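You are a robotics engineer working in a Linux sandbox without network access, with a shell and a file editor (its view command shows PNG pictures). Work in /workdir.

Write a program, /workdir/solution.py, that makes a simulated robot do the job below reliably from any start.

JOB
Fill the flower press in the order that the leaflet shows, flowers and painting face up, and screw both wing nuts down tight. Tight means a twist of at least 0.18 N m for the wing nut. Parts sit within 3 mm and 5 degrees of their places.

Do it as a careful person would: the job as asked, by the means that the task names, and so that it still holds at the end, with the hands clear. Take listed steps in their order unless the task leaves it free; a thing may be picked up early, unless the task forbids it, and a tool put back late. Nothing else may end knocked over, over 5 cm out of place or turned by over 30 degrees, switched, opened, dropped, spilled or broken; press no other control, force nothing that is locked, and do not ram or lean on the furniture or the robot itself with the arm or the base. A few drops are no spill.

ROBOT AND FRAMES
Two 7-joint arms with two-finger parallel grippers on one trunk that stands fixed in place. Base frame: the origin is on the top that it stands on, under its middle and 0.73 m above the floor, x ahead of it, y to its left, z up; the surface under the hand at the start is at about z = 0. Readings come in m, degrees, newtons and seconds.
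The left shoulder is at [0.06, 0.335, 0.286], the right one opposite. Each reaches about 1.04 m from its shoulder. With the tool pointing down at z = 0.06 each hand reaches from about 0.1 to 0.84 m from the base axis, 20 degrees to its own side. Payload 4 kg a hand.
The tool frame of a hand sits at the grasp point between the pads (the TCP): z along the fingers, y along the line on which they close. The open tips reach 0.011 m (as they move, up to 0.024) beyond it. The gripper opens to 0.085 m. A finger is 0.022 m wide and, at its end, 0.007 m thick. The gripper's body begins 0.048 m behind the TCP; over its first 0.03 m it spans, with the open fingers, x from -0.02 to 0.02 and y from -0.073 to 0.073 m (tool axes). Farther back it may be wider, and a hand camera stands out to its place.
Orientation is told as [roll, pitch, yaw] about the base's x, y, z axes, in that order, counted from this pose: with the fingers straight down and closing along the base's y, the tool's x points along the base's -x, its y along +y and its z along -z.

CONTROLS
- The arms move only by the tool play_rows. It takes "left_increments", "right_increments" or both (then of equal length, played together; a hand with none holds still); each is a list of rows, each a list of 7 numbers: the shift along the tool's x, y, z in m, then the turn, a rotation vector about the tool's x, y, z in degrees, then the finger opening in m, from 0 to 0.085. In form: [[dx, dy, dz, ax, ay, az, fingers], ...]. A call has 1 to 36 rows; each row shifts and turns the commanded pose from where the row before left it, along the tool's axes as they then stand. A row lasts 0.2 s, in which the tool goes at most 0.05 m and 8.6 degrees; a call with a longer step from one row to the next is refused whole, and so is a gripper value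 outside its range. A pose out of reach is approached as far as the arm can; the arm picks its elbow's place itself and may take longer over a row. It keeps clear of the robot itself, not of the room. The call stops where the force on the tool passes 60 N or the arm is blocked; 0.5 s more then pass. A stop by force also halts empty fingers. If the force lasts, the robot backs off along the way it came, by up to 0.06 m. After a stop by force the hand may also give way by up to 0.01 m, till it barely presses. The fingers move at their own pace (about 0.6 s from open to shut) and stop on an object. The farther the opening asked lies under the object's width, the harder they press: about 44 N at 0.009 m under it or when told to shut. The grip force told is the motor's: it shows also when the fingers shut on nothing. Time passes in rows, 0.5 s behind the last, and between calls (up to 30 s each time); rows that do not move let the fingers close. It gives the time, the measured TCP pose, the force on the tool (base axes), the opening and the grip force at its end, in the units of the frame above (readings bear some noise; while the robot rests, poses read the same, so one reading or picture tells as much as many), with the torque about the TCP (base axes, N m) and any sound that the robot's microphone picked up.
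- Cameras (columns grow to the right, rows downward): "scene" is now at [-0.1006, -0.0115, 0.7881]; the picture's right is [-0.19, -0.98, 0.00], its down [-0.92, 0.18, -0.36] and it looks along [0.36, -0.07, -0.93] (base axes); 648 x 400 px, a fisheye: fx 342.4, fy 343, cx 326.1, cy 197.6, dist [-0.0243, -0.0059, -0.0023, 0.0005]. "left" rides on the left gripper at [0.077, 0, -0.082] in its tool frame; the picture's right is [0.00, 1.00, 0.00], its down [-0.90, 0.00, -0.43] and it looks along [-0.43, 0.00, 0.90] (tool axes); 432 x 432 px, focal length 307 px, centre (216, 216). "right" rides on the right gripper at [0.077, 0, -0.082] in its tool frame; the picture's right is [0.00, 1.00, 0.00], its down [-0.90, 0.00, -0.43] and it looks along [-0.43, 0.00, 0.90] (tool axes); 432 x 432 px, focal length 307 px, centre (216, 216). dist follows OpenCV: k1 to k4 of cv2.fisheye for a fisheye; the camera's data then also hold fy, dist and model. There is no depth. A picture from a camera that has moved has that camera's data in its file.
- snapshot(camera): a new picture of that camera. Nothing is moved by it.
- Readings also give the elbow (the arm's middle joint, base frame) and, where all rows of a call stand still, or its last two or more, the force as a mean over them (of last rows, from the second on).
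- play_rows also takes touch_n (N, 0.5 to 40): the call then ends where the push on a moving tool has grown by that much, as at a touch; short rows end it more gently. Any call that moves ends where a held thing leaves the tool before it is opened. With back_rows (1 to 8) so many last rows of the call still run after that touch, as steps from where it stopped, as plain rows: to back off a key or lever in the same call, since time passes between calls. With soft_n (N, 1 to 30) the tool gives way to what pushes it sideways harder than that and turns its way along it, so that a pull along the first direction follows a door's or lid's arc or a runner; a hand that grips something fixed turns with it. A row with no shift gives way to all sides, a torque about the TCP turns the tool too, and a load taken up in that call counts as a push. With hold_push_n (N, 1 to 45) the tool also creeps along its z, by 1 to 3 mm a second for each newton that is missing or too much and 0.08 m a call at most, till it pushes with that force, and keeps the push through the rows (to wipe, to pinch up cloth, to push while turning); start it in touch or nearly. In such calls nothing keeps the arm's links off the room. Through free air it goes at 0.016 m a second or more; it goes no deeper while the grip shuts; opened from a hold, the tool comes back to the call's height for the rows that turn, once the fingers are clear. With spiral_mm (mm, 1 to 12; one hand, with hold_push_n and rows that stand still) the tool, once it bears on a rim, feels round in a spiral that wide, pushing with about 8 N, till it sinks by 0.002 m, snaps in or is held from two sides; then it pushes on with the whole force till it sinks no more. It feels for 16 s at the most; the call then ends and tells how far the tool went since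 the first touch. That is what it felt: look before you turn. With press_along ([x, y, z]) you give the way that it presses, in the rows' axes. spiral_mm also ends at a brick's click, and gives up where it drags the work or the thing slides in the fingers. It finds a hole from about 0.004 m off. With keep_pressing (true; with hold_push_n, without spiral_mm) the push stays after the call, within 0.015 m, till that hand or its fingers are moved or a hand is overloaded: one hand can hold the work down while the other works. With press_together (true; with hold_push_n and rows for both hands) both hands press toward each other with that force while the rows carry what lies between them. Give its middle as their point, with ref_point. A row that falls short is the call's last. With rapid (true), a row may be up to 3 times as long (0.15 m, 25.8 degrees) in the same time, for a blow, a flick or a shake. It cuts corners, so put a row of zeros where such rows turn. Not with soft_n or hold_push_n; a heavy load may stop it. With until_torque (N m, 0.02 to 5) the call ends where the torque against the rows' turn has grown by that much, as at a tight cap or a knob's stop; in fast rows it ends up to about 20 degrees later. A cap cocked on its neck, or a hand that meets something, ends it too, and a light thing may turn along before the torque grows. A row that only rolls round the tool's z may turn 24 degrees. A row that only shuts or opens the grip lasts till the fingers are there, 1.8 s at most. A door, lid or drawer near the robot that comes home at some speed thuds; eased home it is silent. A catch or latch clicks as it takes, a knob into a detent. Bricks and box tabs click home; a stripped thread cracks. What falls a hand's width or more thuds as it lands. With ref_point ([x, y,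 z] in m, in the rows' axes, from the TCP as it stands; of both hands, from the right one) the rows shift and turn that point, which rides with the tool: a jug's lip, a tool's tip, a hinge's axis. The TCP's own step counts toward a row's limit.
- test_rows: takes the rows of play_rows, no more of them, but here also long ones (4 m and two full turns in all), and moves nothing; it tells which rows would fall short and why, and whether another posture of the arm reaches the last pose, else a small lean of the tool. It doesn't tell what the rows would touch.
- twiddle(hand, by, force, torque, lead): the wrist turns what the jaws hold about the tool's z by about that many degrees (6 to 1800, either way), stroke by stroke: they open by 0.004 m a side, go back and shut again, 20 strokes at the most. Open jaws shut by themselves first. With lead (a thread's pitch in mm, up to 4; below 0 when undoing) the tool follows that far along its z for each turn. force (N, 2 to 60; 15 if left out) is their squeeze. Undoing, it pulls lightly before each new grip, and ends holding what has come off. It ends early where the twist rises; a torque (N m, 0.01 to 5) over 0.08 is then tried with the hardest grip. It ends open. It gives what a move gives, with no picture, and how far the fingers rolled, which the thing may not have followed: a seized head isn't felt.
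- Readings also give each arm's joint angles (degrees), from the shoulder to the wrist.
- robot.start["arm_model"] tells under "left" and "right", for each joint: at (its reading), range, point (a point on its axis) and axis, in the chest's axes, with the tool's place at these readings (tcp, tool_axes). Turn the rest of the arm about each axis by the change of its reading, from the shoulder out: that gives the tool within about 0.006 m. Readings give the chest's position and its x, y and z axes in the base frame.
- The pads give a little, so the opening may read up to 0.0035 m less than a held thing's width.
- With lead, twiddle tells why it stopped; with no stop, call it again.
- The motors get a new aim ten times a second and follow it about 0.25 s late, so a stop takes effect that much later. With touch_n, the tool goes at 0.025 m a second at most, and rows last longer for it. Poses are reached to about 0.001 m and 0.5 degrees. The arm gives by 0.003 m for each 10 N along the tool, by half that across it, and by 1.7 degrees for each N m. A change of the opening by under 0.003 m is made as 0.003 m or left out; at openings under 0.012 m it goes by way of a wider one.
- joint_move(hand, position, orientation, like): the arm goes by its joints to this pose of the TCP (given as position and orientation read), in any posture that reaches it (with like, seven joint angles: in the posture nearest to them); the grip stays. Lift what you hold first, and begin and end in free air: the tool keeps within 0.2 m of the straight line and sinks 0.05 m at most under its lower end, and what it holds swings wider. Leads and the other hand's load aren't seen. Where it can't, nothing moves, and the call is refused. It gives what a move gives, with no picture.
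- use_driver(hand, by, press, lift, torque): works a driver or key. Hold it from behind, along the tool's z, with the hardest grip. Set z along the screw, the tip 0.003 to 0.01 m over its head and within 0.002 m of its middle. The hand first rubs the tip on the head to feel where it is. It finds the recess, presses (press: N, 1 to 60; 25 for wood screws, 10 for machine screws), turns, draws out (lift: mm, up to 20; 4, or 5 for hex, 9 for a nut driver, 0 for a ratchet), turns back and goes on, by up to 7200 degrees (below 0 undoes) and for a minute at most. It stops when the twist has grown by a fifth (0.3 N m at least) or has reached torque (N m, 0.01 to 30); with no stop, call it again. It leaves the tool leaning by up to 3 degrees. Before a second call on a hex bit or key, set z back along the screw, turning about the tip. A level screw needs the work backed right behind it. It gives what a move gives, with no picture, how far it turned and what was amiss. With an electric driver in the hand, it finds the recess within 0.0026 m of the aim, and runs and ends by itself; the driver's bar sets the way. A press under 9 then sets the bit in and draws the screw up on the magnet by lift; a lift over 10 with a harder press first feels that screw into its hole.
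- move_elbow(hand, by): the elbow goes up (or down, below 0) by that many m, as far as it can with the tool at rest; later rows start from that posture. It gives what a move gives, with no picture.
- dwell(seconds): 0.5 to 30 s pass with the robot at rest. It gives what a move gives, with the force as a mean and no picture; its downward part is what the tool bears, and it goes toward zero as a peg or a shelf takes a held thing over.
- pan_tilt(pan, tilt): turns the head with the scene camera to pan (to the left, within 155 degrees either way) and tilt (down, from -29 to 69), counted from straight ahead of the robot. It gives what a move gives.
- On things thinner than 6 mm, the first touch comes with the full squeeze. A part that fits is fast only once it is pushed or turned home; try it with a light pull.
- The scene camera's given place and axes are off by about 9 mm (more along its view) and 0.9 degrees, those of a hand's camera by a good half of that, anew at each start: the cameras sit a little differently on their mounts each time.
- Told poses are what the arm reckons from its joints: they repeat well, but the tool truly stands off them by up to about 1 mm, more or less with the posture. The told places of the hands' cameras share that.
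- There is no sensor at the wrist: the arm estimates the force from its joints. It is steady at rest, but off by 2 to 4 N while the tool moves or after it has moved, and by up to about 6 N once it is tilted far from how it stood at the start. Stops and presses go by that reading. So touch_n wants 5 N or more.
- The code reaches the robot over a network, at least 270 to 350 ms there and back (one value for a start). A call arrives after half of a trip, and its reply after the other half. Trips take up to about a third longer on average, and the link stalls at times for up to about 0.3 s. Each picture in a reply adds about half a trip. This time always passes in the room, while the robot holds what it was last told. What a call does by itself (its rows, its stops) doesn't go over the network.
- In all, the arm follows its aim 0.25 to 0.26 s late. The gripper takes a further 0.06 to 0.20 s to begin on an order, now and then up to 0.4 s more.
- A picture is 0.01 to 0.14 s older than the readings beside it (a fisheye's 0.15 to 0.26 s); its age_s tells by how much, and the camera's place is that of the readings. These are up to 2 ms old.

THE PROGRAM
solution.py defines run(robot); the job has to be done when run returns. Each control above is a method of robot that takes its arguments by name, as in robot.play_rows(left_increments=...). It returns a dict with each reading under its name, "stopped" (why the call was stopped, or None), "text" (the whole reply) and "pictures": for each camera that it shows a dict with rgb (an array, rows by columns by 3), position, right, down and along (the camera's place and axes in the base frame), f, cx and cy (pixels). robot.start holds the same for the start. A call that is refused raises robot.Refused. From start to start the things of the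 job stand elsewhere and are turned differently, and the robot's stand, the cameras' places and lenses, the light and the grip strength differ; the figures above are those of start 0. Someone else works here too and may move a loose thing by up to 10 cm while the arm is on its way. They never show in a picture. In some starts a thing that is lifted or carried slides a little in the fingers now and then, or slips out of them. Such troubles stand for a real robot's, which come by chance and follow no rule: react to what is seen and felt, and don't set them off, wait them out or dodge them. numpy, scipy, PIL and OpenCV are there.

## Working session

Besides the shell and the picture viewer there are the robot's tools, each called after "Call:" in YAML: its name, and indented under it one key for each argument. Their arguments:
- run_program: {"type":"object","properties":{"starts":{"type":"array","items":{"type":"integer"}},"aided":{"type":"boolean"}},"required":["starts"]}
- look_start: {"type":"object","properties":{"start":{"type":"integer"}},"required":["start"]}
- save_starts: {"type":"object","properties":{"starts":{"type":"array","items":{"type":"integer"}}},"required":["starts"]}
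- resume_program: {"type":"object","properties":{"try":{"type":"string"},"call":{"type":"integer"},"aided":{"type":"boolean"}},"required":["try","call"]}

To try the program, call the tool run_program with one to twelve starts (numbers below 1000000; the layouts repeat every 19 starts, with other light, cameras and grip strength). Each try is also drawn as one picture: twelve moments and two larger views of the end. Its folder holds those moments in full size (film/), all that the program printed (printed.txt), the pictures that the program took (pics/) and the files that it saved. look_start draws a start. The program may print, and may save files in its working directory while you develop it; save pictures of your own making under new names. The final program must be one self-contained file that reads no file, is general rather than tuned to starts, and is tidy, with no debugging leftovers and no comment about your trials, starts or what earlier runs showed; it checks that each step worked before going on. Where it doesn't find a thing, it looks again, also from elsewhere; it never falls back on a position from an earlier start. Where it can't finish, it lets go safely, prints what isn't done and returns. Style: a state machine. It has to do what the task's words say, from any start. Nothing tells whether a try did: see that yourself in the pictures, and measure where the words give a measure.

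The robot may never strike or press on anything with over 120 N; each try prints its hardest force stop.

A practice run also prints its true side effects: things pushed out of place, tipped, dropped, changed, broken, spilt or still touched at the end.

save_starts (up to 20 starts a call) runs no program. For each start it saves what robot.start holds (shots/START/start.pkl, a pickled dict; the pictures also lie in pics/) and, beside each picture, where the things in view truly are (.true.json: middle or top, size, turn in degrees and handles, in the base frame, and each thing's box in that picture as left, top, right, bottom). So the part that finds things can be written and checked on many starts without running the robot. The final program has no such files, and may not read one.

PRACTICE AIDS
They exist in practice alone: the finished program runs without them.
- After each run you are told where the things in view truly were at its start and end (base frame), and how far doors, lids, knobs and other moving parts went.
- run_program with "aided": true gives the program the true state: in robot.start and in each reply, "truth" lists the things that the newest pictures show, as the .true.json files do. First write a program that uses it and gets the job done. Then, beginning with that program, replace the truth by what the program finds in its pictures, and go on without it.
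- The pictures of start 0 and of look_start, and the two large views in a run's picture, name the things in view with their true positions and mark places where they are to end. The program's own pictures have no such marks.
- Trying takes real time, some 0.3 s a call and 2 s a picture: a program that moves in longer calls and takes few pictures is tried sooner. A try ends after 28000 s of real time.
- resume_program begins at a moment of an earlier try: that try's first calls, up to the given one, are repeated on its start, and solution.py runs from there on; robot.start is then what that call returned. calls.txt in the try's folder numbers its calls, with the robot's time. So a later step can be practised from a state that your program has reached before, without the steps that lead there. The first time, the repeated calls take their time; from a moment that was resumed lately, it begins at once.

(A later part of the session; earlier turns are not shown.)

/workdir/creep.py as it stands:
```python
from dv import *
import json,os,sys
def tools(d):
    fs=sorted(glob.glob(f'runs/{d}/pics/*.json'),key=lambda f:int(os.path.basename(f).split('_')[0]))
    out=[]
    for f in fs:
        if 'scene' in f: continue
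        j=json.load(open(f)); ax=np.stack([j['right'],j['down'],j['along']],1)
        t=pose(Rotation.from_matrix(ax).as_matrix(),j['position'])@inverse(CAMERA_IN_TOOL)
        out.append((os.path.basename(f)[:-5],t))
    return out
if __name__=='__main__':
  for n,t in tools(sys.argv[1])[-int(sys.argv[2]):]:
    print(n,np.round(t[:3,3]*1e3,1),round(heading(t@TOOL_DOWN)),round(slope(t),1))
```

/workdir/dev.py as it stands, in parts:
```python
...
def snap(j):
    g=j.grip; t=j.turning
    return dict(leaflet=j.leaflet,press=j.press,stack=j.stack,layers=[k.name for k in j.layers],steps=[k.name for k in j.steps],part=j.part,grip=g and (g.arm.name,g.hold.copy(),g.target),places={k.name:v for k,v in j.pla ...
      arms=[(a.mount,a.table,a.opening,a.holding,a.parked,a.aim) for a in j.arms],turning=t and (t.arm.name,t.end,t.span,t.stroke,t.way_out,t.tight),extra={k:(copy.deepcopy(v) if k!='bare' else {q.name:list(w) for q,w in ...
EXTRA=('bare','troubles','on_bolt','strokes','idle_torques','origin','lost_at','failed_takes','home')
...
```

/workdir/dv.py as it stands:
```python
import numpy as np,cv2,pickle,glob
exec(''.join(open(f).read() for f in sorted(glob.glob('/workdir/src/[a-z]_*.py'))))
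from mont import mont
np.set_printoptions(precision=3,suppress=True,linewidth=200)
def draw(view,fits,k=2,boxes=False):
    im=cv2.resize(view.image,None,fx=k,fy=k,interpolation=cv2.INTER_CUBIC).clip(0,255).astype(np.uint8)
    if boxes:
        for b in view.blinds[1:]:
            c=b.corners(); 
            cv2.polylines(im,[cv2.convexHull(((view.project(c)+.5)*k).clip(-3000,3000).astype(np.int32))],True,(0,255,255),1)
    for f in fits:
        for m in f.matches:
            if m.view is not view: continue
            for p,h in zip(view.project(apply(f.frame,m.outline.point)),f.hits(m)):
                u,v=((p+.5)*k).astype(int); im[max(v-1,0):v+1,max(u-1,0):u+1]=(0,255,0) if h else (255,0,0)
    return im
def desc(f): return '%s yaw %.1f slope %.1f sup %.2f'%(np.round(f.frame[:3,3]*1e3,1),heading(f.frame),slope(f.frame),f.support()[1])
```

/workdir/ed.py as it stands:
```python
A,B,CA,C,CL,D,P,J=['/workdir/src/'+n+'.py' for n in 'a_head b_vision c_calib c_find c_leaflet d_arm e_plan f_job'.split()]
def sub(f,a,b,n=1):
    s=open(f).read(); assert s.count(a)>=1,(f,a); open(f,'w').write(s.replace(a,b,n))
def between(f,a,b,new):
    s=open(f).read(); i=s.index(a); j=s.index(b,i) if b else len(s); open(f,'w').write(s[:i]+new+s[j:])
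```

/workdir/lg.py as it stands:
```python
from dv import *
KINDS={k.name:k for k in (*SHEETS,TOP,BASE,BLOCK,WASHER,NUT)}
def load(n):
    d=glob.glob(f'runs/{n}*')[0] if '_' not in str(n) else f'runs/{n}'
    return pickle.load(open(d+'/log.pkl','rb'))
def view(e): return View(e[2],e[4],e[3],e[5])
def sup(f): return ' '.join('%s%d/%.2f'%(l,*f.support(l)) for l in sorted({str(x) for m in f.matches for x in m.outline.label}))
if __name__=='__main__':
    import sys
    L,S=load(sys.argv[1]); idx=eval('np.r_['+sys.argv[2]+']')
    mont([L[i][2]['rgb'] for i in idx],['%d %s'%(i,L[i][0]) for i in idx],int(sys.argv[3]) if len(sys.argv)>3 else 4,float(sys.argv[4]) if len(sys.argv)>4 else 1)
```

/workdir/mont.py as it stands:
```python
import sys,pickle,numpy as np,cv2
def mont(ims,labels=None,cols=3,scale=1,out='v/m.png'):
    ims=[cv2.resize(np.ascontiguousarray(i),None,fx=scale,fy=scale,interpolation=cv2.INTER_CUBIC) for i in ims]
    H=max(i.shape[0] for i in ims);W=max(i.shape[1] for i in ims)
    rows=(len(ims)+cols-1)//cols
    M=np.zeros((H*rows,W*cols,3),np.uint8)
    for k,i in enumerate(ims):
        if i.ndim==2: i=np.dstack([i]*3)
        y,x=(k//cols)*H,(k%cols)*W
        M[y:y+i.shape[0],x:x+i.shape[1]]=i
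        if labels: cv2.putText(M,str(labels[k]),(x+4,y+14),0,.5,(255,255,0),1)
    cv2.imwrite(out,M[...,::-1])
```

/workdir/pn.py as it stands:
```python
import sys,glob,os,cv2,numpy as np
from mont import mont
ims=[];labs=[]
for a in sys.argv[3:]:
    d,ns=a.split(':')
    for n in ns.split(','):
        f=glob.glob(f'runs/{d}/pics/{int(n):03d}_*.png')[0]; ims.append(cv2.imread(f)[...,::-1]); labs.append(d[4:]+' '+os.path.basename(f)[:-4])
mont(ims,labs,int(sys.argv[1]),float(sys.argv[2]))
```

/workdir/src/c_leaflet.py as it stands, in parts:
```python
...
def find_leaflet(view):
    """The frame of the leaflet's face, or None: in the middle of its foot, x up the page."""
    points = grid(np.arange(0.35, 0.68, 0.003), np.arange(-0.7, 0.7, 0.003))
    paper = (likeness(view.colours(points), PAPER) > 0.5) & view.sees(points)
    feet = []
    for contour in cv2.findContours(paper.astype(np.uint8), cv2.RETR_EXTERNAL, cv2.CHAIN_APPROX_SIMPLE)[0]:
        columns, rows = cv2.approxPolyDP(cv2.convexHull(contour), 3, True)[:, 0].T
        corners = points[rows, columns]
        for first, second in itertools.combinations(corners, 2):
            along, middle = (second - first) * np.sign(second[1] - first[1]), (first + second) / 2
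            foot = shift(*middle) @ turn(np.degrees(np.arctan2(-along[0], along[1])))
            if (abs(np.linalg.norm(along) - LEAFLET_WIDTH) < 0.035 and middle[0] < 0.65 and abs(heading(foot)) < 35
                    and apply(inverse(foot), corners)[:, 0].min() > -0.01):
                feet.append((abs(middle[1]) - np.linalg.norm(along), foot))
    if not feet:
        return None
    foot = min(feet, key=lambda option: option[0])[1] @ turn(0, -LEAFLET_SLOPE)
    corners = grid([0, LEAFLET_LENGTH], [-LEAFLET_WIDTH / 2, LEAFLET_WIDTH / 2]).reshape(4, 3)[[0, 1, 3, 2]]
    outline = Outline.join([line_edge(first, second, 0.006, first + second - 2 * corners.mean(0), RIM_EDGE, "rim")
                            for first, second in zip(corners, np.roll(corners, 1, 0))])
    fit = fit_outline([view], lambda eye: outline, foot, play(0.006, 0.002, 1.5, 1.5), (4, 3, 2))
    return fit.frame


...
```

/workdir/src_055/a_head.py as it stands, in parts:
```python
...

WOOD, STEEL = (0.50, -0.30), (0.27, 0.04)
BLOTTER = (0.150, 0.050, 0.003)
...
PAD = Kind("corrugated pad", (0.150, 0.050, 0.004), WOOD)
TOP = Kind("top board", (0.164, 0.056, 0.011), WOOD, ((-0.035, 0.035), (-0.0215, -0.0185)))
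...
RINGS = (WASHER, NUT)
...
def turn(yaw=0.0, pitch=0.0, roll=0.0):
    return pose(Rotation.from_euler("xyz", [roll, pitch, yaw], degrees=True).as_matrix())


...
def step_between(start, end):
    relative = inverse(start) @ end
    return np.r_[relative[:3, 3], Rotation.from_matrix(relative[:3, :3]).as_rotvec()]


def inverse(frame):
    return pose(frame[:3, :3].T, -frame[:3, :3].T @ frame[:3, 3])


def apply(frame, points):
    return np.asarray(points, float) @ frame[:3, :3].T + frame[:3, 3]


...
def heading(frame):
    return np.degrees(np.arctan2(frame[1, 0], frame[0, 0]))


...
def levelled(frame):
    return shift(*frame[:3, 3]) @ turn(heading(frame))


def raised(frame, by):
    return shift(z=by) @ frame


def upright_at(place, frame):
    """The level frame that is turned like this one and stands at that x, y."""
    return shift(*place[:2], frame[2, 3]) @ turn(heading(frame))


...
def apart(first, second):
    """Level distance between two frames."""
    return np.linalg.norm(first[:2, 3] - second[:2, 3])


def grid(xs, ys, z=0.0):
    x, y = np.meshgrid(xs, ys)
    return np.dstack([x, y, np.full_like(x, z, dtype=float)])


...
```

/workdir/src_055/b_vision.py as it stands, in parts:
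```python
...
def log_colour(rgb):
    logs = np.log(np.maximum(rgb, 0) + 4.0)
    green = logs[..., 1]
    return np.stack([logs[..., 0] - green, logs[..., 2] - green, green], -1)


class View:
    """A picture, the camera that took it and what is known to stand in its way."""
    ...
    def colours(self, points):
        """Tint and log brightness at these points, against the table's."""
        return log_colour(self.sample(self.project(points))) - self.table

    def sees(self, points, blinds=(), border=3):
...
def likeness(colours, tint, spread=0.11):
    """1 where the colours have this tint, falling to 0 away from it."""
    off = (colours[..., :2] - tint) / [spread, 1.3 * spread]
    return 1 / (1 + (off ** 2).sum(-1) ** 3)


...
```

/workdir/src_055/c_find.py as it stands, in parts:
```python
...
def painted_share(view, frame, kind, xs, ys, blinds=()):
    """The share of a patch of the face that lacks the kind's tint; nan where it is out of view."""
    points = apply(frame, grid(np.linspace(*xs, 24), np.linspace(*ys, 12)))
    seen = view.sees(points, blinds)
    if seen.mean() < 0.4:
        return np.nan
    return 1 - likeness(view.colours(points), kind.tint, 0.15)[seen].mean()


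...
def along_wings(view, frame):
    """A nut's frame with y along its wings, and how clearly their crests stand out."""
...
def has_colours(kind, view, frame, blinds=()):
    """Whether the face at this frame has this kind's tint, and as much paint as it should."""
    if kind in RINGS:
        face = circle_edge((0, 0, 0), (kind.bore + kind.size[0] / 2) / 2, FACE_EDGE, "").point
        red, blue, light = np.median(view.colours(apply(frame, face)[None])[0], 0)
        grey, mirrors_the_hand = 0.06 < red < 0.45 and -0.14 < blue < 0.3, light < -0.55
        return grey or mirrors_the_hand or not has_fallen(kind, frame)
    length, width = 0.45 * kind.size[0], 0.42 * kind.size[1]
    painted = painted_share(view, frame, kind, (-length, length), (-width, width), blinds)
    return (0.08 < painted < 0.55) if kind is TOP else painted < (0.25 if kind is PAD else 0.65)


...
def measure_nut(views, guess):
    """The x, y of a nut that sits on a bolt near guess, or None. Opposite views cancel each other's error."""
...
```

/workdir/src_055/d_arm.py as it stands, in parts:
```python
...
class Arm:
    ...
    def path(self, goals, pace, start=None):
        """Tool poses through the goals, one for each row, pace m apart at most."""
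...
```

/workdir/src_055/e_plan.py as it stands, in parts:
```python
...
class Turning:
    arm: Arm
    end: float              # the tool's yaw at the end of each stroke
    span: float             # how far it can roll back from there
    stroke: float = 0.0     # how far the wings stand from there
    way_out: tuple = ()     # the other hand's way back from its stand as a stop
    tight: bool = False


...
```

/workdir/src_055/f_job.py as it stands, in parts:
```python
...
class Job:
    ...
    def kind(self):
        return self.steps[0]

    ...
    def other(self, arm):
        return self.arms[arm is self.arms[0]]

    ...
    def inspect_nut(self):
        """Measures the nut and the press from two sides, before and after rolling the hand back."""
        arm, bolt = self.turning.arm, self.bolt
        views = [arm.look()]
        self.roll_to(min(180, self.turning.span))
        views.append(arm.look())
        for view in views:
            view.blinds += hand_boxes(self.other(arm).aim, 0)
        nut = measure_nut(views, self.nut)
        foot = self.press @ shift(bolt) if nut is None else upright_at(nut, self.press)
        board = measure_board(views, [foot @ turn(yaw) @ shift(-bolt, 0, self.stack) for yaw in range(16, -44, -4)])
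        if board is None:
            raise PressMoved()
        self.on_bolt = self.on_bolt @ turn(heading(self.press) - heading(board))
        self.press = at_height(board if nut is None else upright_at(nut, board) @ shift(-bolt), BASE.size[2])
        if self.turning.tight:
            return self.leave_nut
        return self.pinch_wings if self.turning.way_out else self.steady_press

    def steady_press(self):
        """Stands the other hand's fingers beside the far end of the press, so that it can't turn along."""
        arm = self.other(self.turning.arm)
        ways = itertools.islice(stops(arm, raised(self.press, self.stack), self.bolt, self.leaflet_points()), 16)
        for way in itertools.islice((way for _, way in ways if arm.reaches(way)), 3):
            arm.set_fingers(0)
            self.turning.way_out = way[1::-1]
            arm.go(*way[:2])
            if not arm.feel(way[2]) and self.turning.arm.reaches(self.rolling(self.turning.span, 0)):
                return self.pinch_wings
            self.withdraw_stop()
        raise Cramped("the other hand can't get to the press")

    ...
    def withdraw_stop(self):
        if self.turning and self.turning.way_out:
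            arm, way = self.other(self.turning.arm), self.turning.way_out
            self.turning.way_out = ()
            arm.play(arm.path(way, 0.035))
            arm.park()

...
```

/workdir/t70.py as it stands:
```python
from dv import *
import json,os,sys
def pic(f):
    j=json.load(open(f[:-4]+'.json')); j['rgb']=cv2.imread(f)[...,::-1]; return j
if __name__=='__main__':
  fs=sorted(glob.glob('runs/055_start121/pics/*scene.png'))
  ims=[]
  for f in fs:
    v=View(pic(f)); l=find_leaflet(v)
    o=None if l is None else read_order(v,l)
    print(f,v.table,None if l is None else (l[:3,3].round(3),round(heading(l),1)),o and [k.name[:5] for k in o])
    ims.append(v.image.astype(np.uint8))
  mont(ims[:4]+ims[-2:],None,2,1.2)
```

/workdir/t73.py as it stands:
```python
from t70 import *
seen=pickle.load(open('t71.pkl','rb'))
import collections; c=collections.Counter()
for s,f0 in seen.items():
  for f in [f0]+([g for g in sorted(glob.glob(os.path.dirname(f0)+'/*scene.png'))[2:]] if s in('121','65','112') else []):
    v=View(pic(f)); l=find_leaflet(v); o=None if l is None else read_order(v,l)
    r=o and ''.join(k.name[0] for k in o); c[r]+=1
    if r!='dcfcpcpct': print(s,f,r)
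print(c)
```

View /workdir/v/m.png

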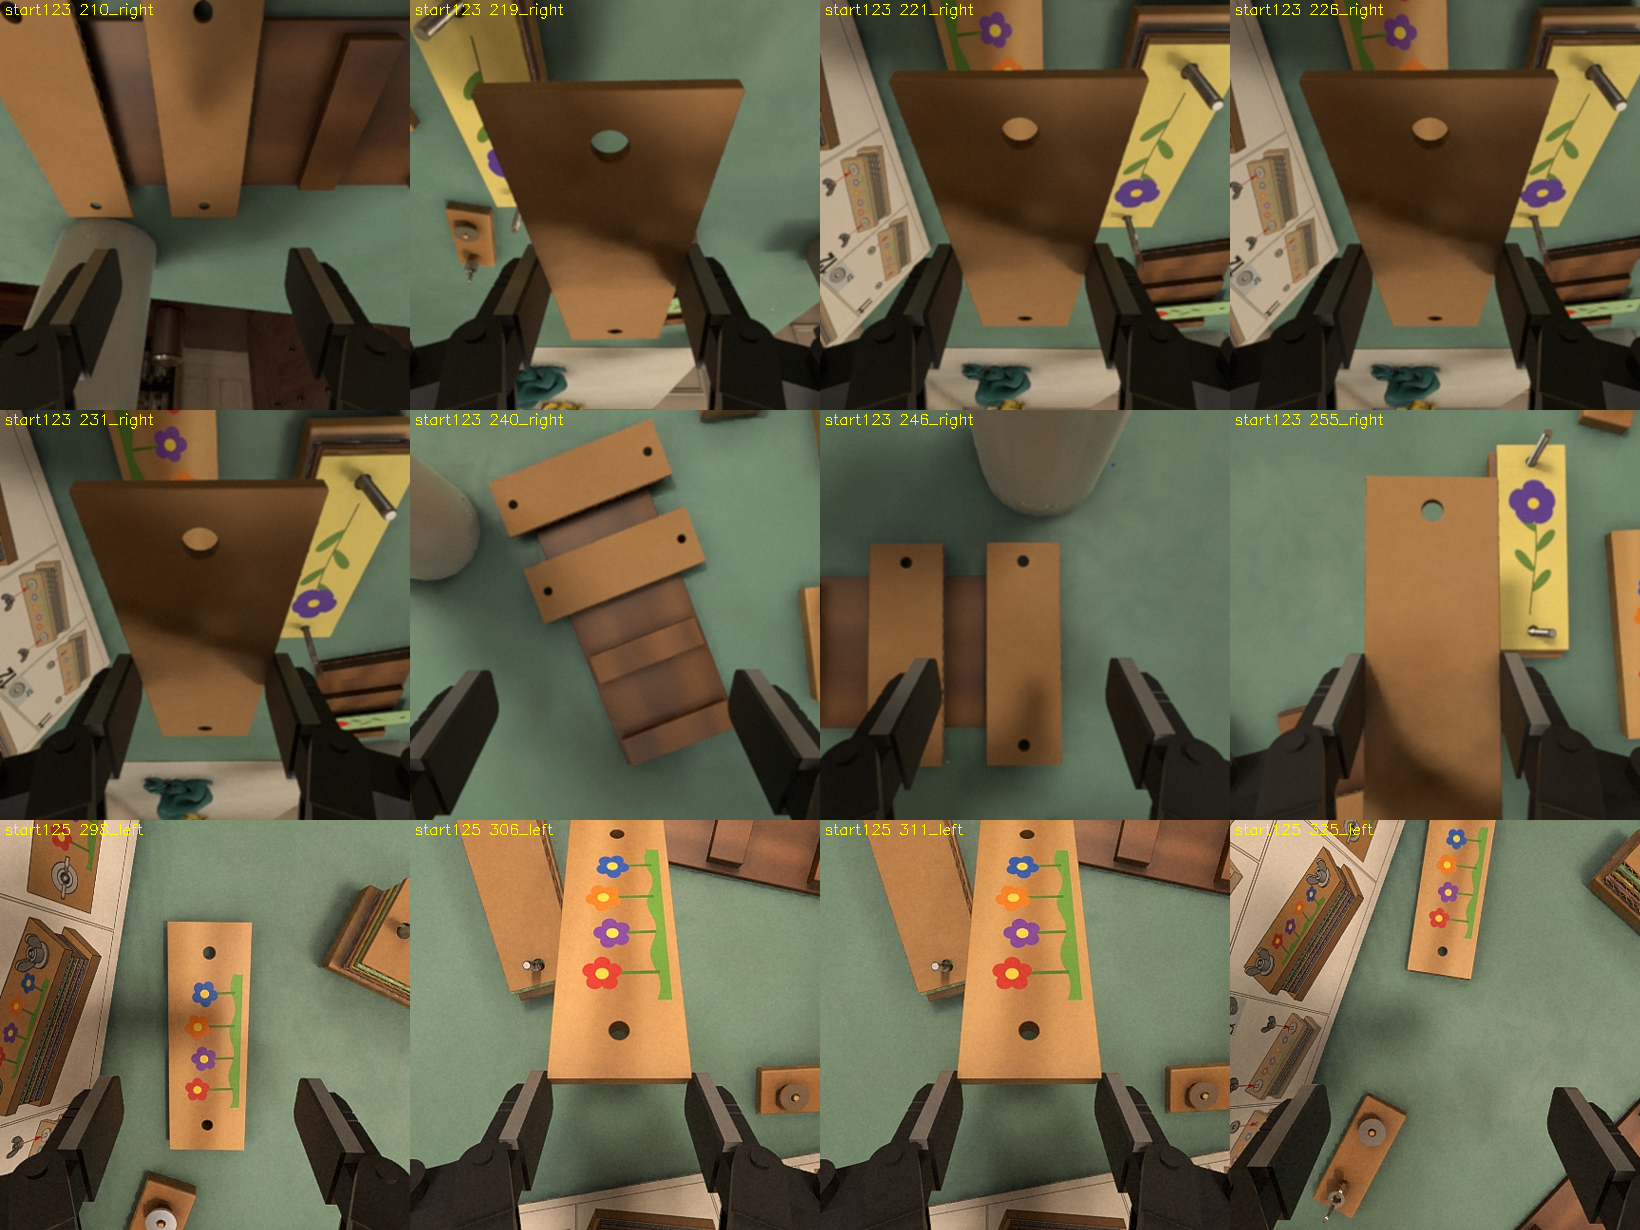

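```bash
cd /workdir && sed -i 's/\[:, 0\].min() > -0.01):/[:, 0].min() > -0.02):/' src/c_leaflet.py && (python t73.py &) ; python creep.py 055_start128 110 | awk '{printf "%s|",$0} NR%4==0{print ""}' | sed 's/  */ /g'; echo; python creep.py 055_start132 300 | head -90 | awk '{printf "%s|",$0} NR%4==0{print ""}' | sed 's/  */ /g'; sleep 20
```

```text
307_right [ 476.9 -159.1 162.1] -29 23.9|313_left [ 413.6 -125.4 114.6] 166 7.9|320_left [357.7 -88.4 162. ] 148 23.8|323_left [353.6 -76.4 114.8] 166 8.1|
332_left [ 239.5 -106.4 152.1] -10 8.0|334_left [ 210.5 -257.8 152.3] -11 8.0|336_left [ 179. -182.2 92.2] -10 8.5|338_left [ 179.5 -181.8 72.6] -10 8.5|
342_left [ 179.3 -182.3 156.3] -10 8.5|346_left [ 462.8 -201.9 163.6] 62 23.9|351_right [ 408.8 -227.8 114.1] 150 21.7|354_right [ 442.7 -246. 38.7] 150 22.0|
361_right [ 183.9 -175.2 120.1] 49 22.0|363_right [ 100.3 -103.7 119.9] 49 22.0|365_right [ 118.7 -168.4 89.5] 49 22.0|367_right [ 118.8 -167.6 88.6] 49 22.4|
369_right [ 118.2 -168. 88.8] 49 22.3|371_right [ 118.4 -168. 82.9] 49 22.3|375_right [ 118.4 -168.3 172.6] 49 22.4|378_right [529.2 -4.1 163.3] -58 24.2|
385_left [555.4 20.2 115.3] 0 8.1|388_left [491.5 19.9 37. ] 0 8.1|393_left [ 281.7 -120.3 118.1] 20 8.0|395_left [ 317.1 -223.8 118.9] 19 8.2|
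397_left [ 238.3 -192.8 86.4] 19 8.2|399_left [ 238.4 -192.4 81.2] 19 8.2|404_left [ 237.6 -193. 171.4] 19 8.0|407_left [ 463.4 -202.7 163.3] 62 24.1|
412_right [ 396.7 -307.6 121.1] 180 16.1|415_right [ 440.9 -308. 44.3] -177 15.9|420_right [ 191.8 -166.4 119.1] 49 15.8|423_right [107.7 -94. 120.2] 49 15.8|
425_right [ 120.4 -166.3 95. ] 49 15.8|427_right [ 120.5 -166.3 85.1] 49 15.9|435_left [ 117.1 -170. 108.1] -36 0.2|437_left [ 115.4 -169.8 109. ] 144 0.0|
452_left [ 115.3 -171.1 106.9] -36 0.2|454_left [ 116.5 -170.7 108. ] 144 0.4|464_left [ 115.2 -171.7 107.1] -36 0.2|466_left [ 115.3 -171.7 107.6] 144 0.2|
475_left [ 115.2 -170.8 104.9] -36 0.7|477_left [ 115.2 -171.5 107.4] 144 0.3|487_left [ 116. -171. 106.2] -36 0.1|489_left [ 114.2 -172. 106. ] 144 0.1|
498_left [ 114.6 -171.8 105.6] -36 0.1|500_left [ 115.3 -172.2 105.9] 144 0.1|510_left [ 116. -172. 104.5] -37 0.4|512_left [ 116. -172. 105.4] 144 0.2|
521_left [ 115.3 -172.4 104.6] -36 0.5|523_left [ 116.5 -171.5 105.5] 144 0.5|533_left [ 116.1 -172.6 102.4] -36 0.3|535_left [ 116.3 -171.7 104.4] 144 0.2|
544_left [ 115.3 -171.8 102.2] -36 0.5|546_left [ 115.9 -172.1 103.8] 144 0.3|556_left [ 115.3 -172.7 102.4] -36 0.1|558_left [ 114.4 -174. 104.2] 144 0.4|
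567_left [ 115.4 -173.8 101.1] -36 0.4|569_left [ 115.1 -174.5 103.6] 143 0.4|587_left [ 115.1 -174.2 100.7] -36 0.3|589_left [ 115.1 -174.2 103.3] 144 0.1|
606_left [ 114.7 -174.3 101. ] -36 0.1|609_left [ 115.2 -174.1 102.4] 144 0.1|622_left [ 114.6 -175.3 101.9] 91 0.6|624_left [ 114.4 -175. 102. ] 144 0.1|
630_left [181.7 -71.6 268. ] 154 23.9|633_left [ 183.8 -185.3 267.3] 149 24.1|636_left [ 174.8 -183.8 129.8] 168 8.1|644_left [ 329.1 -147.7 129.2] 130 7.9|
647_left [434.9 91.1 163.4] 147 24.1|650_left [459.2 103.2 118.2] 153 8.1|653_left [515. 75. 43.3] 153 8.1|658_left [ 369.9 -112.3 117.6] 130 8.1|
660_left [ 285.8 -183.9 118.3] 130 7.7|662_left [ 368.1 -196.3 92.9] 130 7.6|664_left [ 368.6 -196.1 84.9] 130 7.5|673_right [ 370. -198.7 108.9] 141 0.3|
675_right [ 369.8 -198.1 107.9] -39 0.1|690_right [ 370.6 -197.6 108.5] 142 0.1|692_right [ 370.2 -197. 108.5] -39 0.4|701_right [ 370.1 -196.4 107.2] 141 0.2|
703_right [ 370.1 -197.8 107.9] -39 0.1|713_right [ 369.9 -197.2 107.1] 142 0.3|715_right [ 370.7 -197.3 107.1] -39 0.2|724_right [ 371.6 -196.3 107.5] 141 0.3|
726_right [ 370.9 -196.6 106.5] -39 0.3|735_right [ 370.8 -196.8 105.6] 141 0.2|737_right [ 370.9 -196.6 106.5] -38 0.4|747_right [ 371. -196.4 106.3] 141 0.1|
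749_right [ 370.7 -196.7 105.9] -38 0.2|758_right [ 370.3 -196.3 106. ] 141 0.2|760_right [ 370.8 -196.1 105.1] -39 0.3|769_right [ 370. -196.2 105.4] 141 0.1|
771_right [ 370.1 -196.5 105.2] -39 0.4|781_right [ 368.8 -195.9 105. ] 141 0.0|783_right [ 368.3 -195.4 103.7] -39 0.2|792_right [ 367.9 -194.4 103.6] 141 0.0|
794_right [ 368.1 -194.6 103.5] -39 0.0|803_right [ 366.5 -194.8 103. ] 141 0.2|805_right [ 367.4 -194.9 103. ] -39 0.2|823_right [ 364.6 -194.6 102.7] 142 0.2|
825_right [ 363.8 -194.4 102.8] -39 0.2|843_right [ 363.3 -194.2 103.2] 148 0.1|845_right [ 363.8 -193.4 101.8] -39 0.3|865_right [ 362.9 -192.6 101.7] 155 0.4|
867_right [ 363.7 -193.4 101.4] -39 0.4|875_right [ 356.2 -210.9 247.1] -64 24.3|878_right [ 301.2 -164.4 265.5] -49 23.8|881_right [ 301.2 -283.8 267.1] -49 24.1|
887_left [ 317.9 -141.6 130.7] 124 7.9|894_left [ 174. -180.5 129.7] 169 7.8|
000_left [429.6 618. 309.6] 0 0.1|000_right [373.4 54.9 331.5] 0 0.2|011_left [228.6 686. 178.4] 79 0.2|013_left [232.9 572.8 179.5] 139 0.4|
016_left [227.7 684.9 179.7] -141 0.3|018_left [233.1 573.4 179.9] -81 0.2|021_left [226.9 685.8 149.7] -175 0.2|024_left [227.3 565.9 120.1] 69 19.8|
030_right [190.2 -70.2 180.5] 49 0.3|032_right [176.9 22.8 180.2] -13 0.2|035_right [188.2 -71.1 179.7] -91 0.1|037_right [177.7 24.1 179.5] -153 0.1|
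040_right [177.7 -93.2 149.4] -56 0.3|042_right [176.6 23.8 120.2] 57 20.2|050_left [424.1 367.5 163.8] 56 23.8|053_left [274.1 375. 168.6] 73 24.1|
057_left [240.2 613.3 170.7] 107 24.4|060_left [269. 548.9 121. ] -166 23.8|070_left [215.8 378. 145. ] -130 24.2|072_left [345.2 267.2 145.2] -131 23.9|
074_left [270.1 311.5 86.3] -130 24.5|076_left [270.7 311.3 86.2] -130 24.5|079_left [270.8 311.4 75. ] -130 24.5|083_left [270.4 310.8 130.8] -130 24.5|
087_left [158.8 -60.6 172.5] 128 24.0|094_right [ 206.6 -116.7 120.3] 11 7.9|104_right [320.1 215. 144.4] -131 8.2|107_right [190.3 326. 118.9] -131 8.2|
109_right [262.8 303. 84.5] -131 8.5|111_right [262.9 302.5 72.5] -131 8.5|115_right [262.5 302.5 133.3] -131 8.5|121_right [225.9 254.8 132.3] -128 23.6|
128_left [181.7 757.7 170.4] 126 24.2|131_left [228.9 703.9 120.5] -166 15.9|140_left [212.9 378. 145.1] -131 16.0|142_left [333.8 254.9 144.4] -130 16.1|
144_left [268.5 310.4 86.1] -131 15.9|147_left [269.3 310.3 86.1] -131 15.9|149_left [269.4 310.3 75. ] -131 15.9|153_left [268.4 310.9 137.9] -131 15.9|
156_left [127.8 -4.4 172.1] 149 23.9|163_right [189. -40.1 121. ] 11 8.0|176_right [320.7 215. 144.7] -131 8.2|179_right [219.2 359.4 119. ] -131 8.1|
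181_right [263.2 302.2 85.3] -131 7.8|183_right [263.3 303.7 85.1] -131 7.8|185_right [262.5 302.3 84.4] -131 8.5|187_right [262.7 302. 72.6] -131 8.5|
191_right [262. 302.9 140.9] -131 8.5|197_left [277.3 537.9 170.8] 91 23.7|200_left [285.3 470.3 120.7] -166 16.0|209_left [214.1 376.7 144.3] -131 16.0|
211_left [332.4 255.1 144.7] -131 15.9|213_left [269.7 310.2 86.4] -131 16.1|215_left [269.8 309.6 75.4] -131 16.1|219_left [269.5 310.3 144.8] -131 16.1|
222_left [168.2 38.8 186.7] 150 0.3|228_right [173.5 38.3 119.1] 11 7.9|239_right [319.7 215.5 144.6] -130 8.2|241_right [220.2 360.4 118.6] -131 8.0|
243_right [263.6 303.3 83.3] -131 8.6|245_right [263.7 303.5 71.8] -131 8.6|249_right [263.8 302.8 147.8] -131 8.6|255_right [225.6 255.1 145.1] -128 24.0|
261_left [210.3 685.1 171.5] 118 23.7|265_left [247.6 625.3 120.9] -167 16.0|273_left [214.9 377.8 145.3] -130 16.2|275_left [333.3 255.7 144.4] -131 15.8|
277_left [269.8 310.5 86. ] -131 16.1|279_left [269.9 310.6 75.3] -131 16.1|284_left [269.1 310.8 152.1] -131 16.1|287_left [213.4 154.9 171.4] 34 24.2|
292_right [157.8 117.4 121.7] 11 7.8|304_right [318.7 215.1 144.1] -131 8.1|306_right [200.2 337.2 118.4] -131 7.8|308_right [264. 303. 85.9] -130 8.5|
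310_right [262.4 303.3 85.2] -130 8.5|312_right [262.5 303.8 85.2] -131 8.5|314_right [263.4 302.8 85.8] -131 8.5|317_right [262.8 303.1 85.4] -131 8.7|
319_right [263.1 303.5 73.2] -131 8.7|323_right [263.3 303.1 154. ] -131 8.7|328_right [225. 254.8 153.6] -128 24.2|331_right [349.3 262.6 161.5] -138 23.9|
334_right [400. 301. 114.7] -97 22.0|345_right [297.2 190.6 128.4] -131 22.2|347_right [206.6 346.5 128.2] -131 22.2|349_right [260.9 300.9 95.5] -131 21.5|
351_right [260.9 301.3 76.9] -131 21.5|355_right [260.8 300.8 159.2] -131 21.5|Counter({'dcfcpcpct': 85})
```

```bash
cd /workdir && python pn.py 4 0.95 055_start128:843,845,865,867 055_start132:115,121,191,249,255,323,328 055_start128:313
```

```text
(no output)
```

View /workdir/v/m.png

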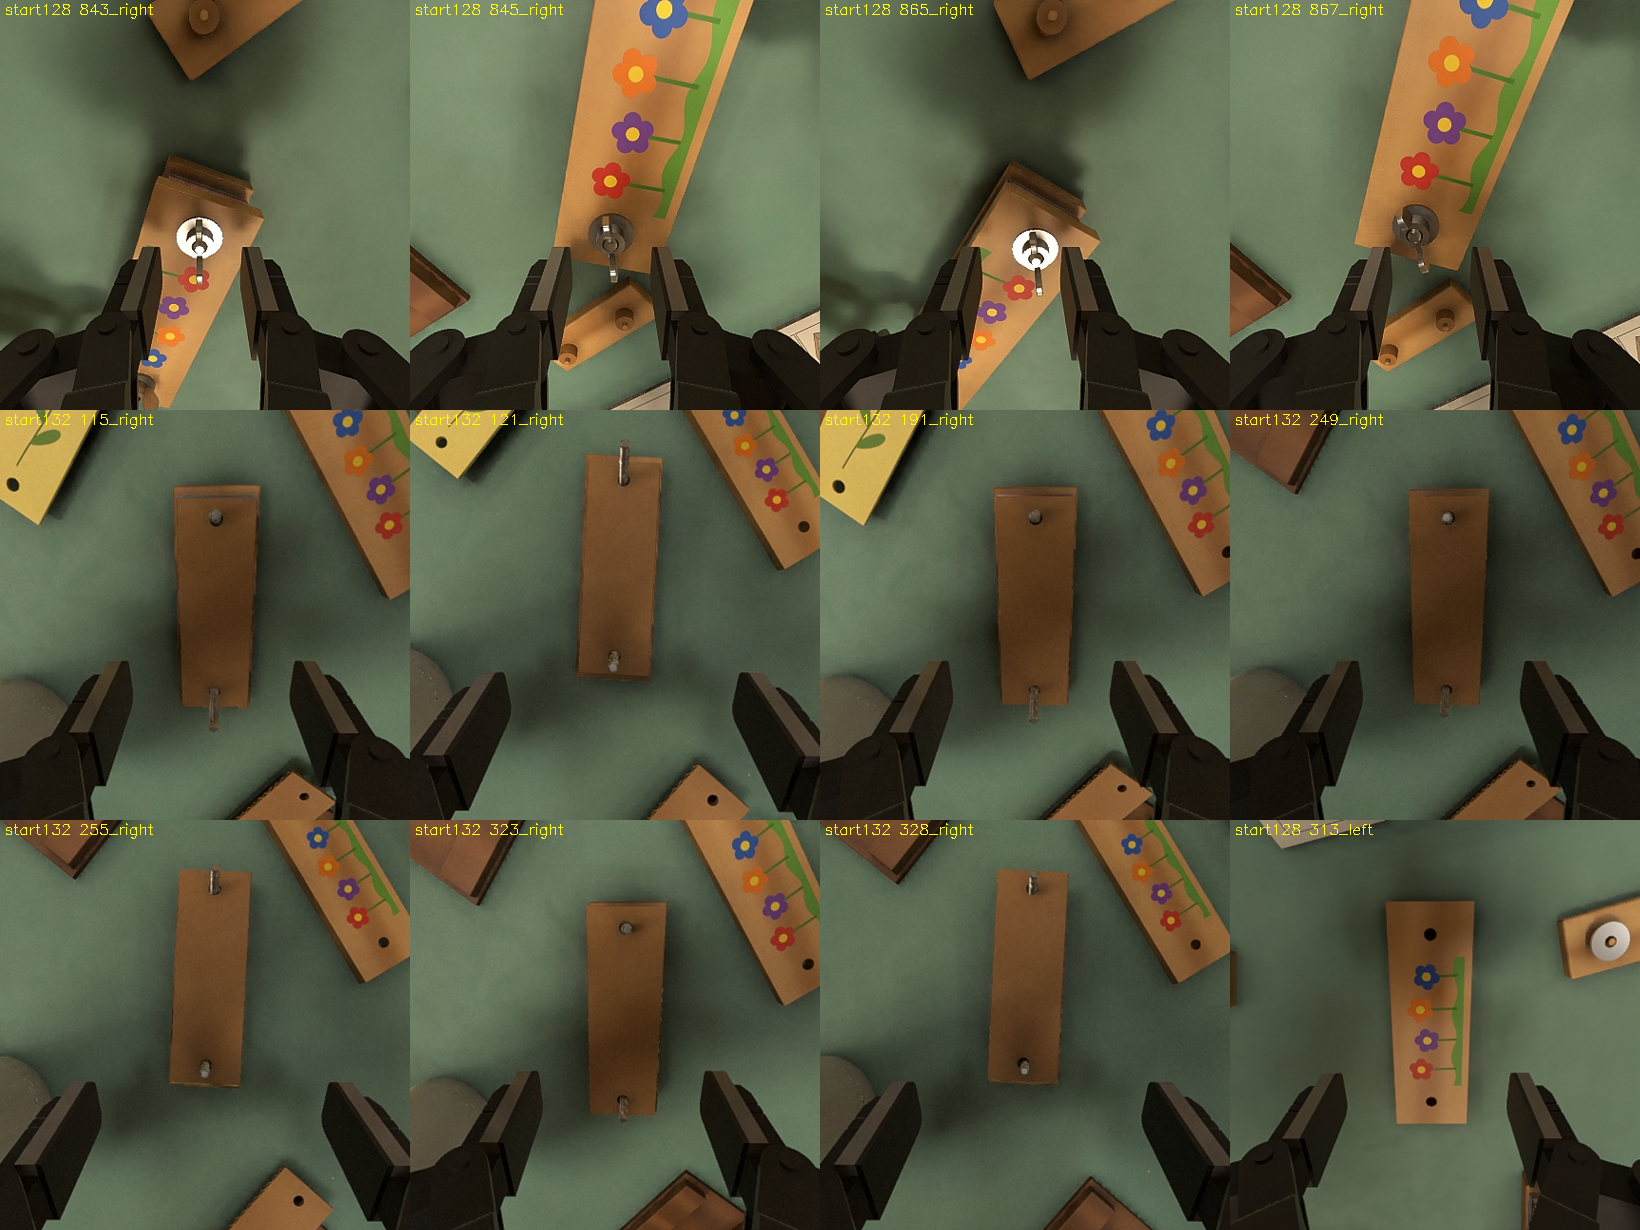

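```bash
cd /workdir && cat > t74.py <<'E'
from t70 import *
def hv(d,n,table=None,op=0.064):
    return View(pic(glob.glob(f'runs/{d}/pics/{n:03d}_*.png')[0]),opening=op,table=table)
d='055_start132'
tab=np.median([hv(d,n).table for n in (30,32,35,37,40,42)],0); print(tab)
for n in (115,121,191,249,255,323,328):
    v=hv(d,n,tab); u0=216 if n not in(121,255,328) else 225
    c=log_colour(v.image[110:290:20,u0-15:u0+25].mean(1))-tab
    print(n,v.table,'\n',c.T.round(2),likeness(c,WOOD,0.15).round(1))
E
python t74.py
```

```text
[-0.157 -0.221  4.668]
115 [-0.157 -0.221  4.668] 
 [[ 0.45  0.57  0.56  0.58  0.58  0.58  0.59  0.57  0.56]
 [-0.2  -0.39 -0.41 -0.42 -0.42 -0.46 -0.46 -0.43 -0.41]
 [-0.4  -0.5  -0.53 -0.57 -0.61 -0.69 -0.75 -0.68 -0.59]] [1.  0.9 0.9 0.8 0.8 0.5 0.5 0.7 0.9]
121 [-0.157 -0.221  4.668] 
 [[ 0.53  0.53  0.54  0.54  0.54  0.55  0.55  0.54  0.43]
 [-0.29 -0.32 -0.32 -0.33 -0.35 -0.36 -0.36 -0.34 -0.17]
 [-0.24 -0.27 -0.31 -0.33 -0.38 -0.43 -0.46 -0.56 -0.44]] [1.  1.  1.  1.  1.  1.  1.  1.  0.8]
191 [-0.157 -0.221  4.668] 
 [[ 0.46  0.57  0.58  0.57  0.58  0.58  0.57  0.56  0.56]
 [-0.21 -0.4  -0.42 -0.42 -0.44 -0.47 -0.47 -0.42 -0.41]
 [-0.44 -0.52 -0.55 -0.57 -0.64 -0.68 -0.67 -0.61 -0.55]] [1.  0.9 0.8 0.8 0.7 0.4 0.5 0.9 0.9]
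249 [-0.157 -0.221  4.668] 
 [[ 0.44  0.57  0.57  0.57  0.58  0.59  0.61  0.59  0.57]
 [-0.19 -0.4  -0.44 -0.42 -0.46 -0.48 -0.49 -0.48 -0.43]
 [-0.46 -0.62 -0.66 -0.66 -0.76 -0.83 -0.92 -0.85 -0.75]] [0.9 0.9 0.7 0.8 0.5 0.3 0.2 0.3 0.7]
255 [-0.157 -0.221  4.668] 
 [[ 0.53  0.53  0.54  0.53  0.54  0.54  0.55  0.55  0.48]
 [-0.3  -0.31 -0.34 -0.32 -0.33 -0.35 -0.37 -0.34 -0.24]
 [-0.26 -0.29 -0.34 -0.36 -0.4  -0.44 -0.51 -0.61 -0.56]] [1. 1. 1. 1. 1. 1. 1. 1. 1.]
323 [-0.157 -0.221  4.668] 
 [[ 0.46  0.55  0.55  0.56  0.57  0.59  0.6   0.6   0.59]
 [-0.26 -0.38 -0.37 -0.4  -0.41 -0.48 -0.54 -0.51 -0.46]
 [-0.41 -0.38 -0.4  -0.45 -0.55 -0.67 -0.79 -0.79 -0.71]] [1.  1.  1.  0.9 0.9 0.4 0.1 0.2 0.5]
328 [-0.157 -0.221  4.668] 
 [[ 0.53  0.53  0.54  0.54  0.54  0.54  0.56  0.55  0.54]
 [-0.3  -0.31 -0.34 -0.33 -0.36 -0.36 -0.39 -0.36 -0.33]
 [-0.26 -0.29 -0.37 -0.41 -0.49 -0.52 -0.6  -0.73 -0.7 ]] [1. 1. 1. 1. 1. 1. 1. 1. 1.]
```

```bash
cd /workdir && cat > t75.py <<'E'
from lg import *
import sys
res=[]
for d in sorted(glob.glob('runs/053_*')+glob.glob('runs/048_*')):
    L,S=pickle.load(open(d+'/log.pkl','rb'))
    idx=[i for i,e in enumerate(L) if e[0]=='inspect_nut']
    for i,j in zip(idx[::2],idx[1::2]):
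        e=L[i][6]; nut=e['press']@e['extra']['on_bolt']; vs=[view(L[i]),view(L[j])]
        out=[]
        for v in vs:
            p=measure_nut([v],nut)
            fr=nut if p is None else upright_at(p,nut)
            f,c=along_wings(v,fr); out+=[(heading(f)-heading(nut)+90)%180-90,c,p is not None]
        res.append(out)
r=np.array(res,float); pickle.dump(r,open('t75.pkl','wb'))
print(len(r))
for k in (0,3):
    print('view',k,'err>20:',(abs(r[:,k])>20).mean(),'clear pct',np.percentile(r[:,k+1],[5,25,50,75]),'found',r[:,k+2].mean())
    for t in (0.3,0.4,0.45,0.5,0.6): m=r[:,k+1]>t; print(t,m.mean().round(2),(abs(r[m,k])>20).sum())
agree=abs((r[:,0]-r[:,3]+90)%180-90)<15
print('agree',agree.mean(),'wrong',(abs(r[agree,0])>20).sum()); print(r[agree&(abs(r[:,0])>20)])
E
time timeout 250 python t75.py
```

```text
745
view 0 err>20: 0.004026845637583893 clear pct [0.498 0.571 0.636 0.683] found 0.8939597315436242
0.3 1.0 3
0.4 1.0 2
0.45 0.99 1
0.5 0.95 0
0.6 0.66 0
view 3 err>20: 0.005369127516778523 clear pct [0.496 0.559 0.601 0.644] found 0.8845637583892617
0.3 1.0 3
0.4 0.99 1
0.45 0.98 0
0.5 0.94 0
0.6 0.51 0
agree 0.9932885906040269 wrong 1
[[-33.      0.425   0.    -18.      0.405   0.   ]]
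real	2m21.411s
user	2m18.931s
sys	0m1.816s
```

```bash
cd /workdir && python - <<'E'
from ed import *
sub(A,"WOOD, STEEL = (0.50, -0.30), (0.27, 0.04)","WOOD, SHADED_WOOD, STEEL = (0.50, -0.30), (0.58, -0.46), (0.27, 0.04)")
sub(C,"""    return 1 - likeness(view.colours(points), kind.tint, 0.15)[seen].mean()
""","""    tints = (WOOD, SHADED_WOOD) if kind.tint is WOOD else (kind.tint,)
    return 1 - np.max([likeness(view.colours(points), tint, 0.15) for tint in tints], 0)[seen].mean()
""")
sub(P,"""    tight: bool = False
""","""    lever: float = 0.0      # how far that stand was from the nut
    tight: bool = False
""")
sub(J,"""        if self.turning.tight:
            return self.leave_nut
        return self.pinch_wings if self.turning.way_out else self.steady_press
""","""        if self.turning.tight:
            return self.leave_nut
        wings, clearness = max((along_wings(view, self.nut) for view in views), key=lambda found: found[1])
        if clearness > 0.5 and abs(step_between(self.nut, wings)[5]) > np.radians(20):
            self.on_bolt = inverse(self.press) @ wings
        if apart(self.other(arm).aim, self.nut) > self.turning.lever + 0.004:
            # The press creeps a little with each stroke, and its end would swing past the stop.
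            self.withdraw_stop()
        return self.pinch_wings if self.turning.way_out else self.steady_press
""")
sub(J,"""            self.turning.way_out = way[1::-1]
""","""            self.turning.way_out, self.turning.lever = way[1::-1], apart(way[2], self.nut)
""")
E
sed -i 's/t.way_out,t.tight)/t.way_out,t.lever,t.tight)/' dev.py
cat > t76.py <<'E'
# effect of the shaded tint on painted shares over logged views
from lg import *
import sys
def old(view, frame, kind, xs, ys):
    points = apply(frame, grid(np.linspace(*xs, 24), np.linspace(*ys, 12))); seen=view.sees(points)
    return np.nan if seen.mean()<.4 else 1 - likeness(view.colours(points), kind.tint, 0.15)[seen].mean()
R={}
for d in sorted(glob.glob('runs/053_*')+glob.glob('runs/048_*')):
    L,S=pickle.load(open(d+'/log.pkl','rb'))
    for e in L:
        if e[0] not in('check_place','approach'): continue
        k=KINDS[e[6]['steps'][0]]
        if k in RINGS: continue
        v=view(e)
        fr=e[6]['part'] if e[0]=='approach' else raised(levelled(e[6]['press'])@e[6]['grip'][2],e[6]['stack']+k.size[2])
        xs,ys=np.array([-.45,.45])*k.size[0],np.array([-.42,.42])*k.size[1]
        for as_ in {k,PAD}:
            R.setdefault((k.name,as_.name),[]).append((old(v,fr,as_,xs,ys),painted_share(v,fr,as_,xs,ys)))
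        if k is TOP:
            R.setdefault(('top','mark'),[]).append([abs(f(v,fr,k,*k.mark)-f(v,fr@turn(180),k,*k.mark)) for f in(old,painted_share)])
for k,r in sorted(R.items()):
    r=np.array(r); print(k,len(r),'old',np.nanmin(r[:,0]).round(2),np.nanmax(r[:,0]).round(2),'new',np.nanmin(r[:,1]).round(2),np.nanmax(r[:,1]).round(2))
E
time python t76.py
```

```text
('corrugated pad', 'corrugated pad') 195 old 0.01 0.16 new 0.01 0.04
('daisy blotter', 'corrugated pad') 48 old 0.99 1.0 new 0.99 1.0
('daisy blotter', 'daisy blotter') 48 old 0.17 0.23 new 0.17 0.23
('fern blotter', 'corrugated pad') 48 old 0.95 0.99 new 0.95 0.99
('fern blotter', 'fern blotter') 48 old 0.23 0.43 new 0.23 0.43
('pansy blotter', 'corrugated pad') 48 old 0.87 0.94 new 0.87 0.94
('pansy blotter', 'pansy blotter') 48 old 0.21 0.33 new 0.21 0.33
('poppy blotter', 'corrugated pad') 48 old 0.98 1.0 new 0.98 1.0
('poppy blotter', 'poppy blotter') 48 old 0.19 0.28 new 0.19 0.28
('top', 'mark') 51 old 0.87 1.0 new 0.88 1.0
('top board', 'corrugated pad') 51 old 0.24 0.36 new 0.24 0.29
('top board', 'top board') 51 old 0.24 0.36 new 0.24 0.29
real	0m5.197s
user	0m2.812s
sys	0m1.663s
```

```bash
cd /workdir && sed -i 's/painted < (0.25 if kind is PAD else 0.65)/painted < (0.17 if kind is PAD else 0.65)/' src/c_find.py && for s in 114 118 129 131; do python creep.py 055_start$s 300 | awk '{gsub(/[\[\]]/," "); print}' | awk -v s=$s '{ if ($6>23 && prev>23 && NR>16) print s, $0; prev=$6}' | head -12; done
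```

```text
114 054_right  291.3 170.7 171.   -8 24.2
114 307_right   411.2 -102.2  171.8  -100 23.9
114 310_right  343.2 -88.9 171.8  -100 23.9
118 057_left  275.3 454.  172.   93 23.9
118 315_right  337.   64.9 172.   -102 24.0
118 318_right  268.4  79.1 172.   -102 24.0
118 346_right  299.3   7.4 266.9  -78 24.1
118 882_right  346.9  35.5 267.4  -38 24.2
129 057_right  296.5 243.2 170.   -26 23.9
129 127_left  199.1 429.7 121.3  -164 23.9
129 136_left  315.9  57.7 145.5  139 23.9
129 138_left  202.4 -69.5 145.   138 24.0
129 141_left  237.3  13.3  86.2  139 23.8
129 143_left  237.2  13.4  75.4  139 23.8
129 147_left  236.9  13.5 137.6  139 23.8
129 150_left   220.8 -263.8  172.5  127 23.9
129 324_left  441.6  76.5 172.   78 24.3
129 328_left  510.3  62.6 172.1  78 24.3
131 057_left  304.5 360.1 171.6  70 23.9
131 326_left  212.1   3.3 172.7  46 23.8
131 329_left  262.  -45.7 172.4  46 23.7
```

```bash
cd /workdir && cat > pq.py <<'E'
import sys,glob,os,cv2,numpy as np
from mont import mont
ims=[];labs=[]
for a in sys.argv[3:]:
    d,n,before,after=a.split(':')
    fs=sorted(glob.glob(f'runs/{d}/pics/*.png'),key=lambda f:int(os.path.basename(f).split('_')[0]))
    i=[int(os.path.basename(f).split('_')[0]) for f in fs].index(int(n))
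    for f in fs[i-int(before):i+int(after)]: ims.append(cv2.imread(f)[...,::-1]); labs.append(d[4:]+' '+os.path.basename(f)[:-4])
mont(ims,labs,int(sys.argv[1]),float(sys.argv[2]))
E
python pq.py 6 0.62 055_start114:307:2:4 055_start118:315:2:4 055_start129:324:2:4 055_start131:326:2:4
```

```text
(no output)
```

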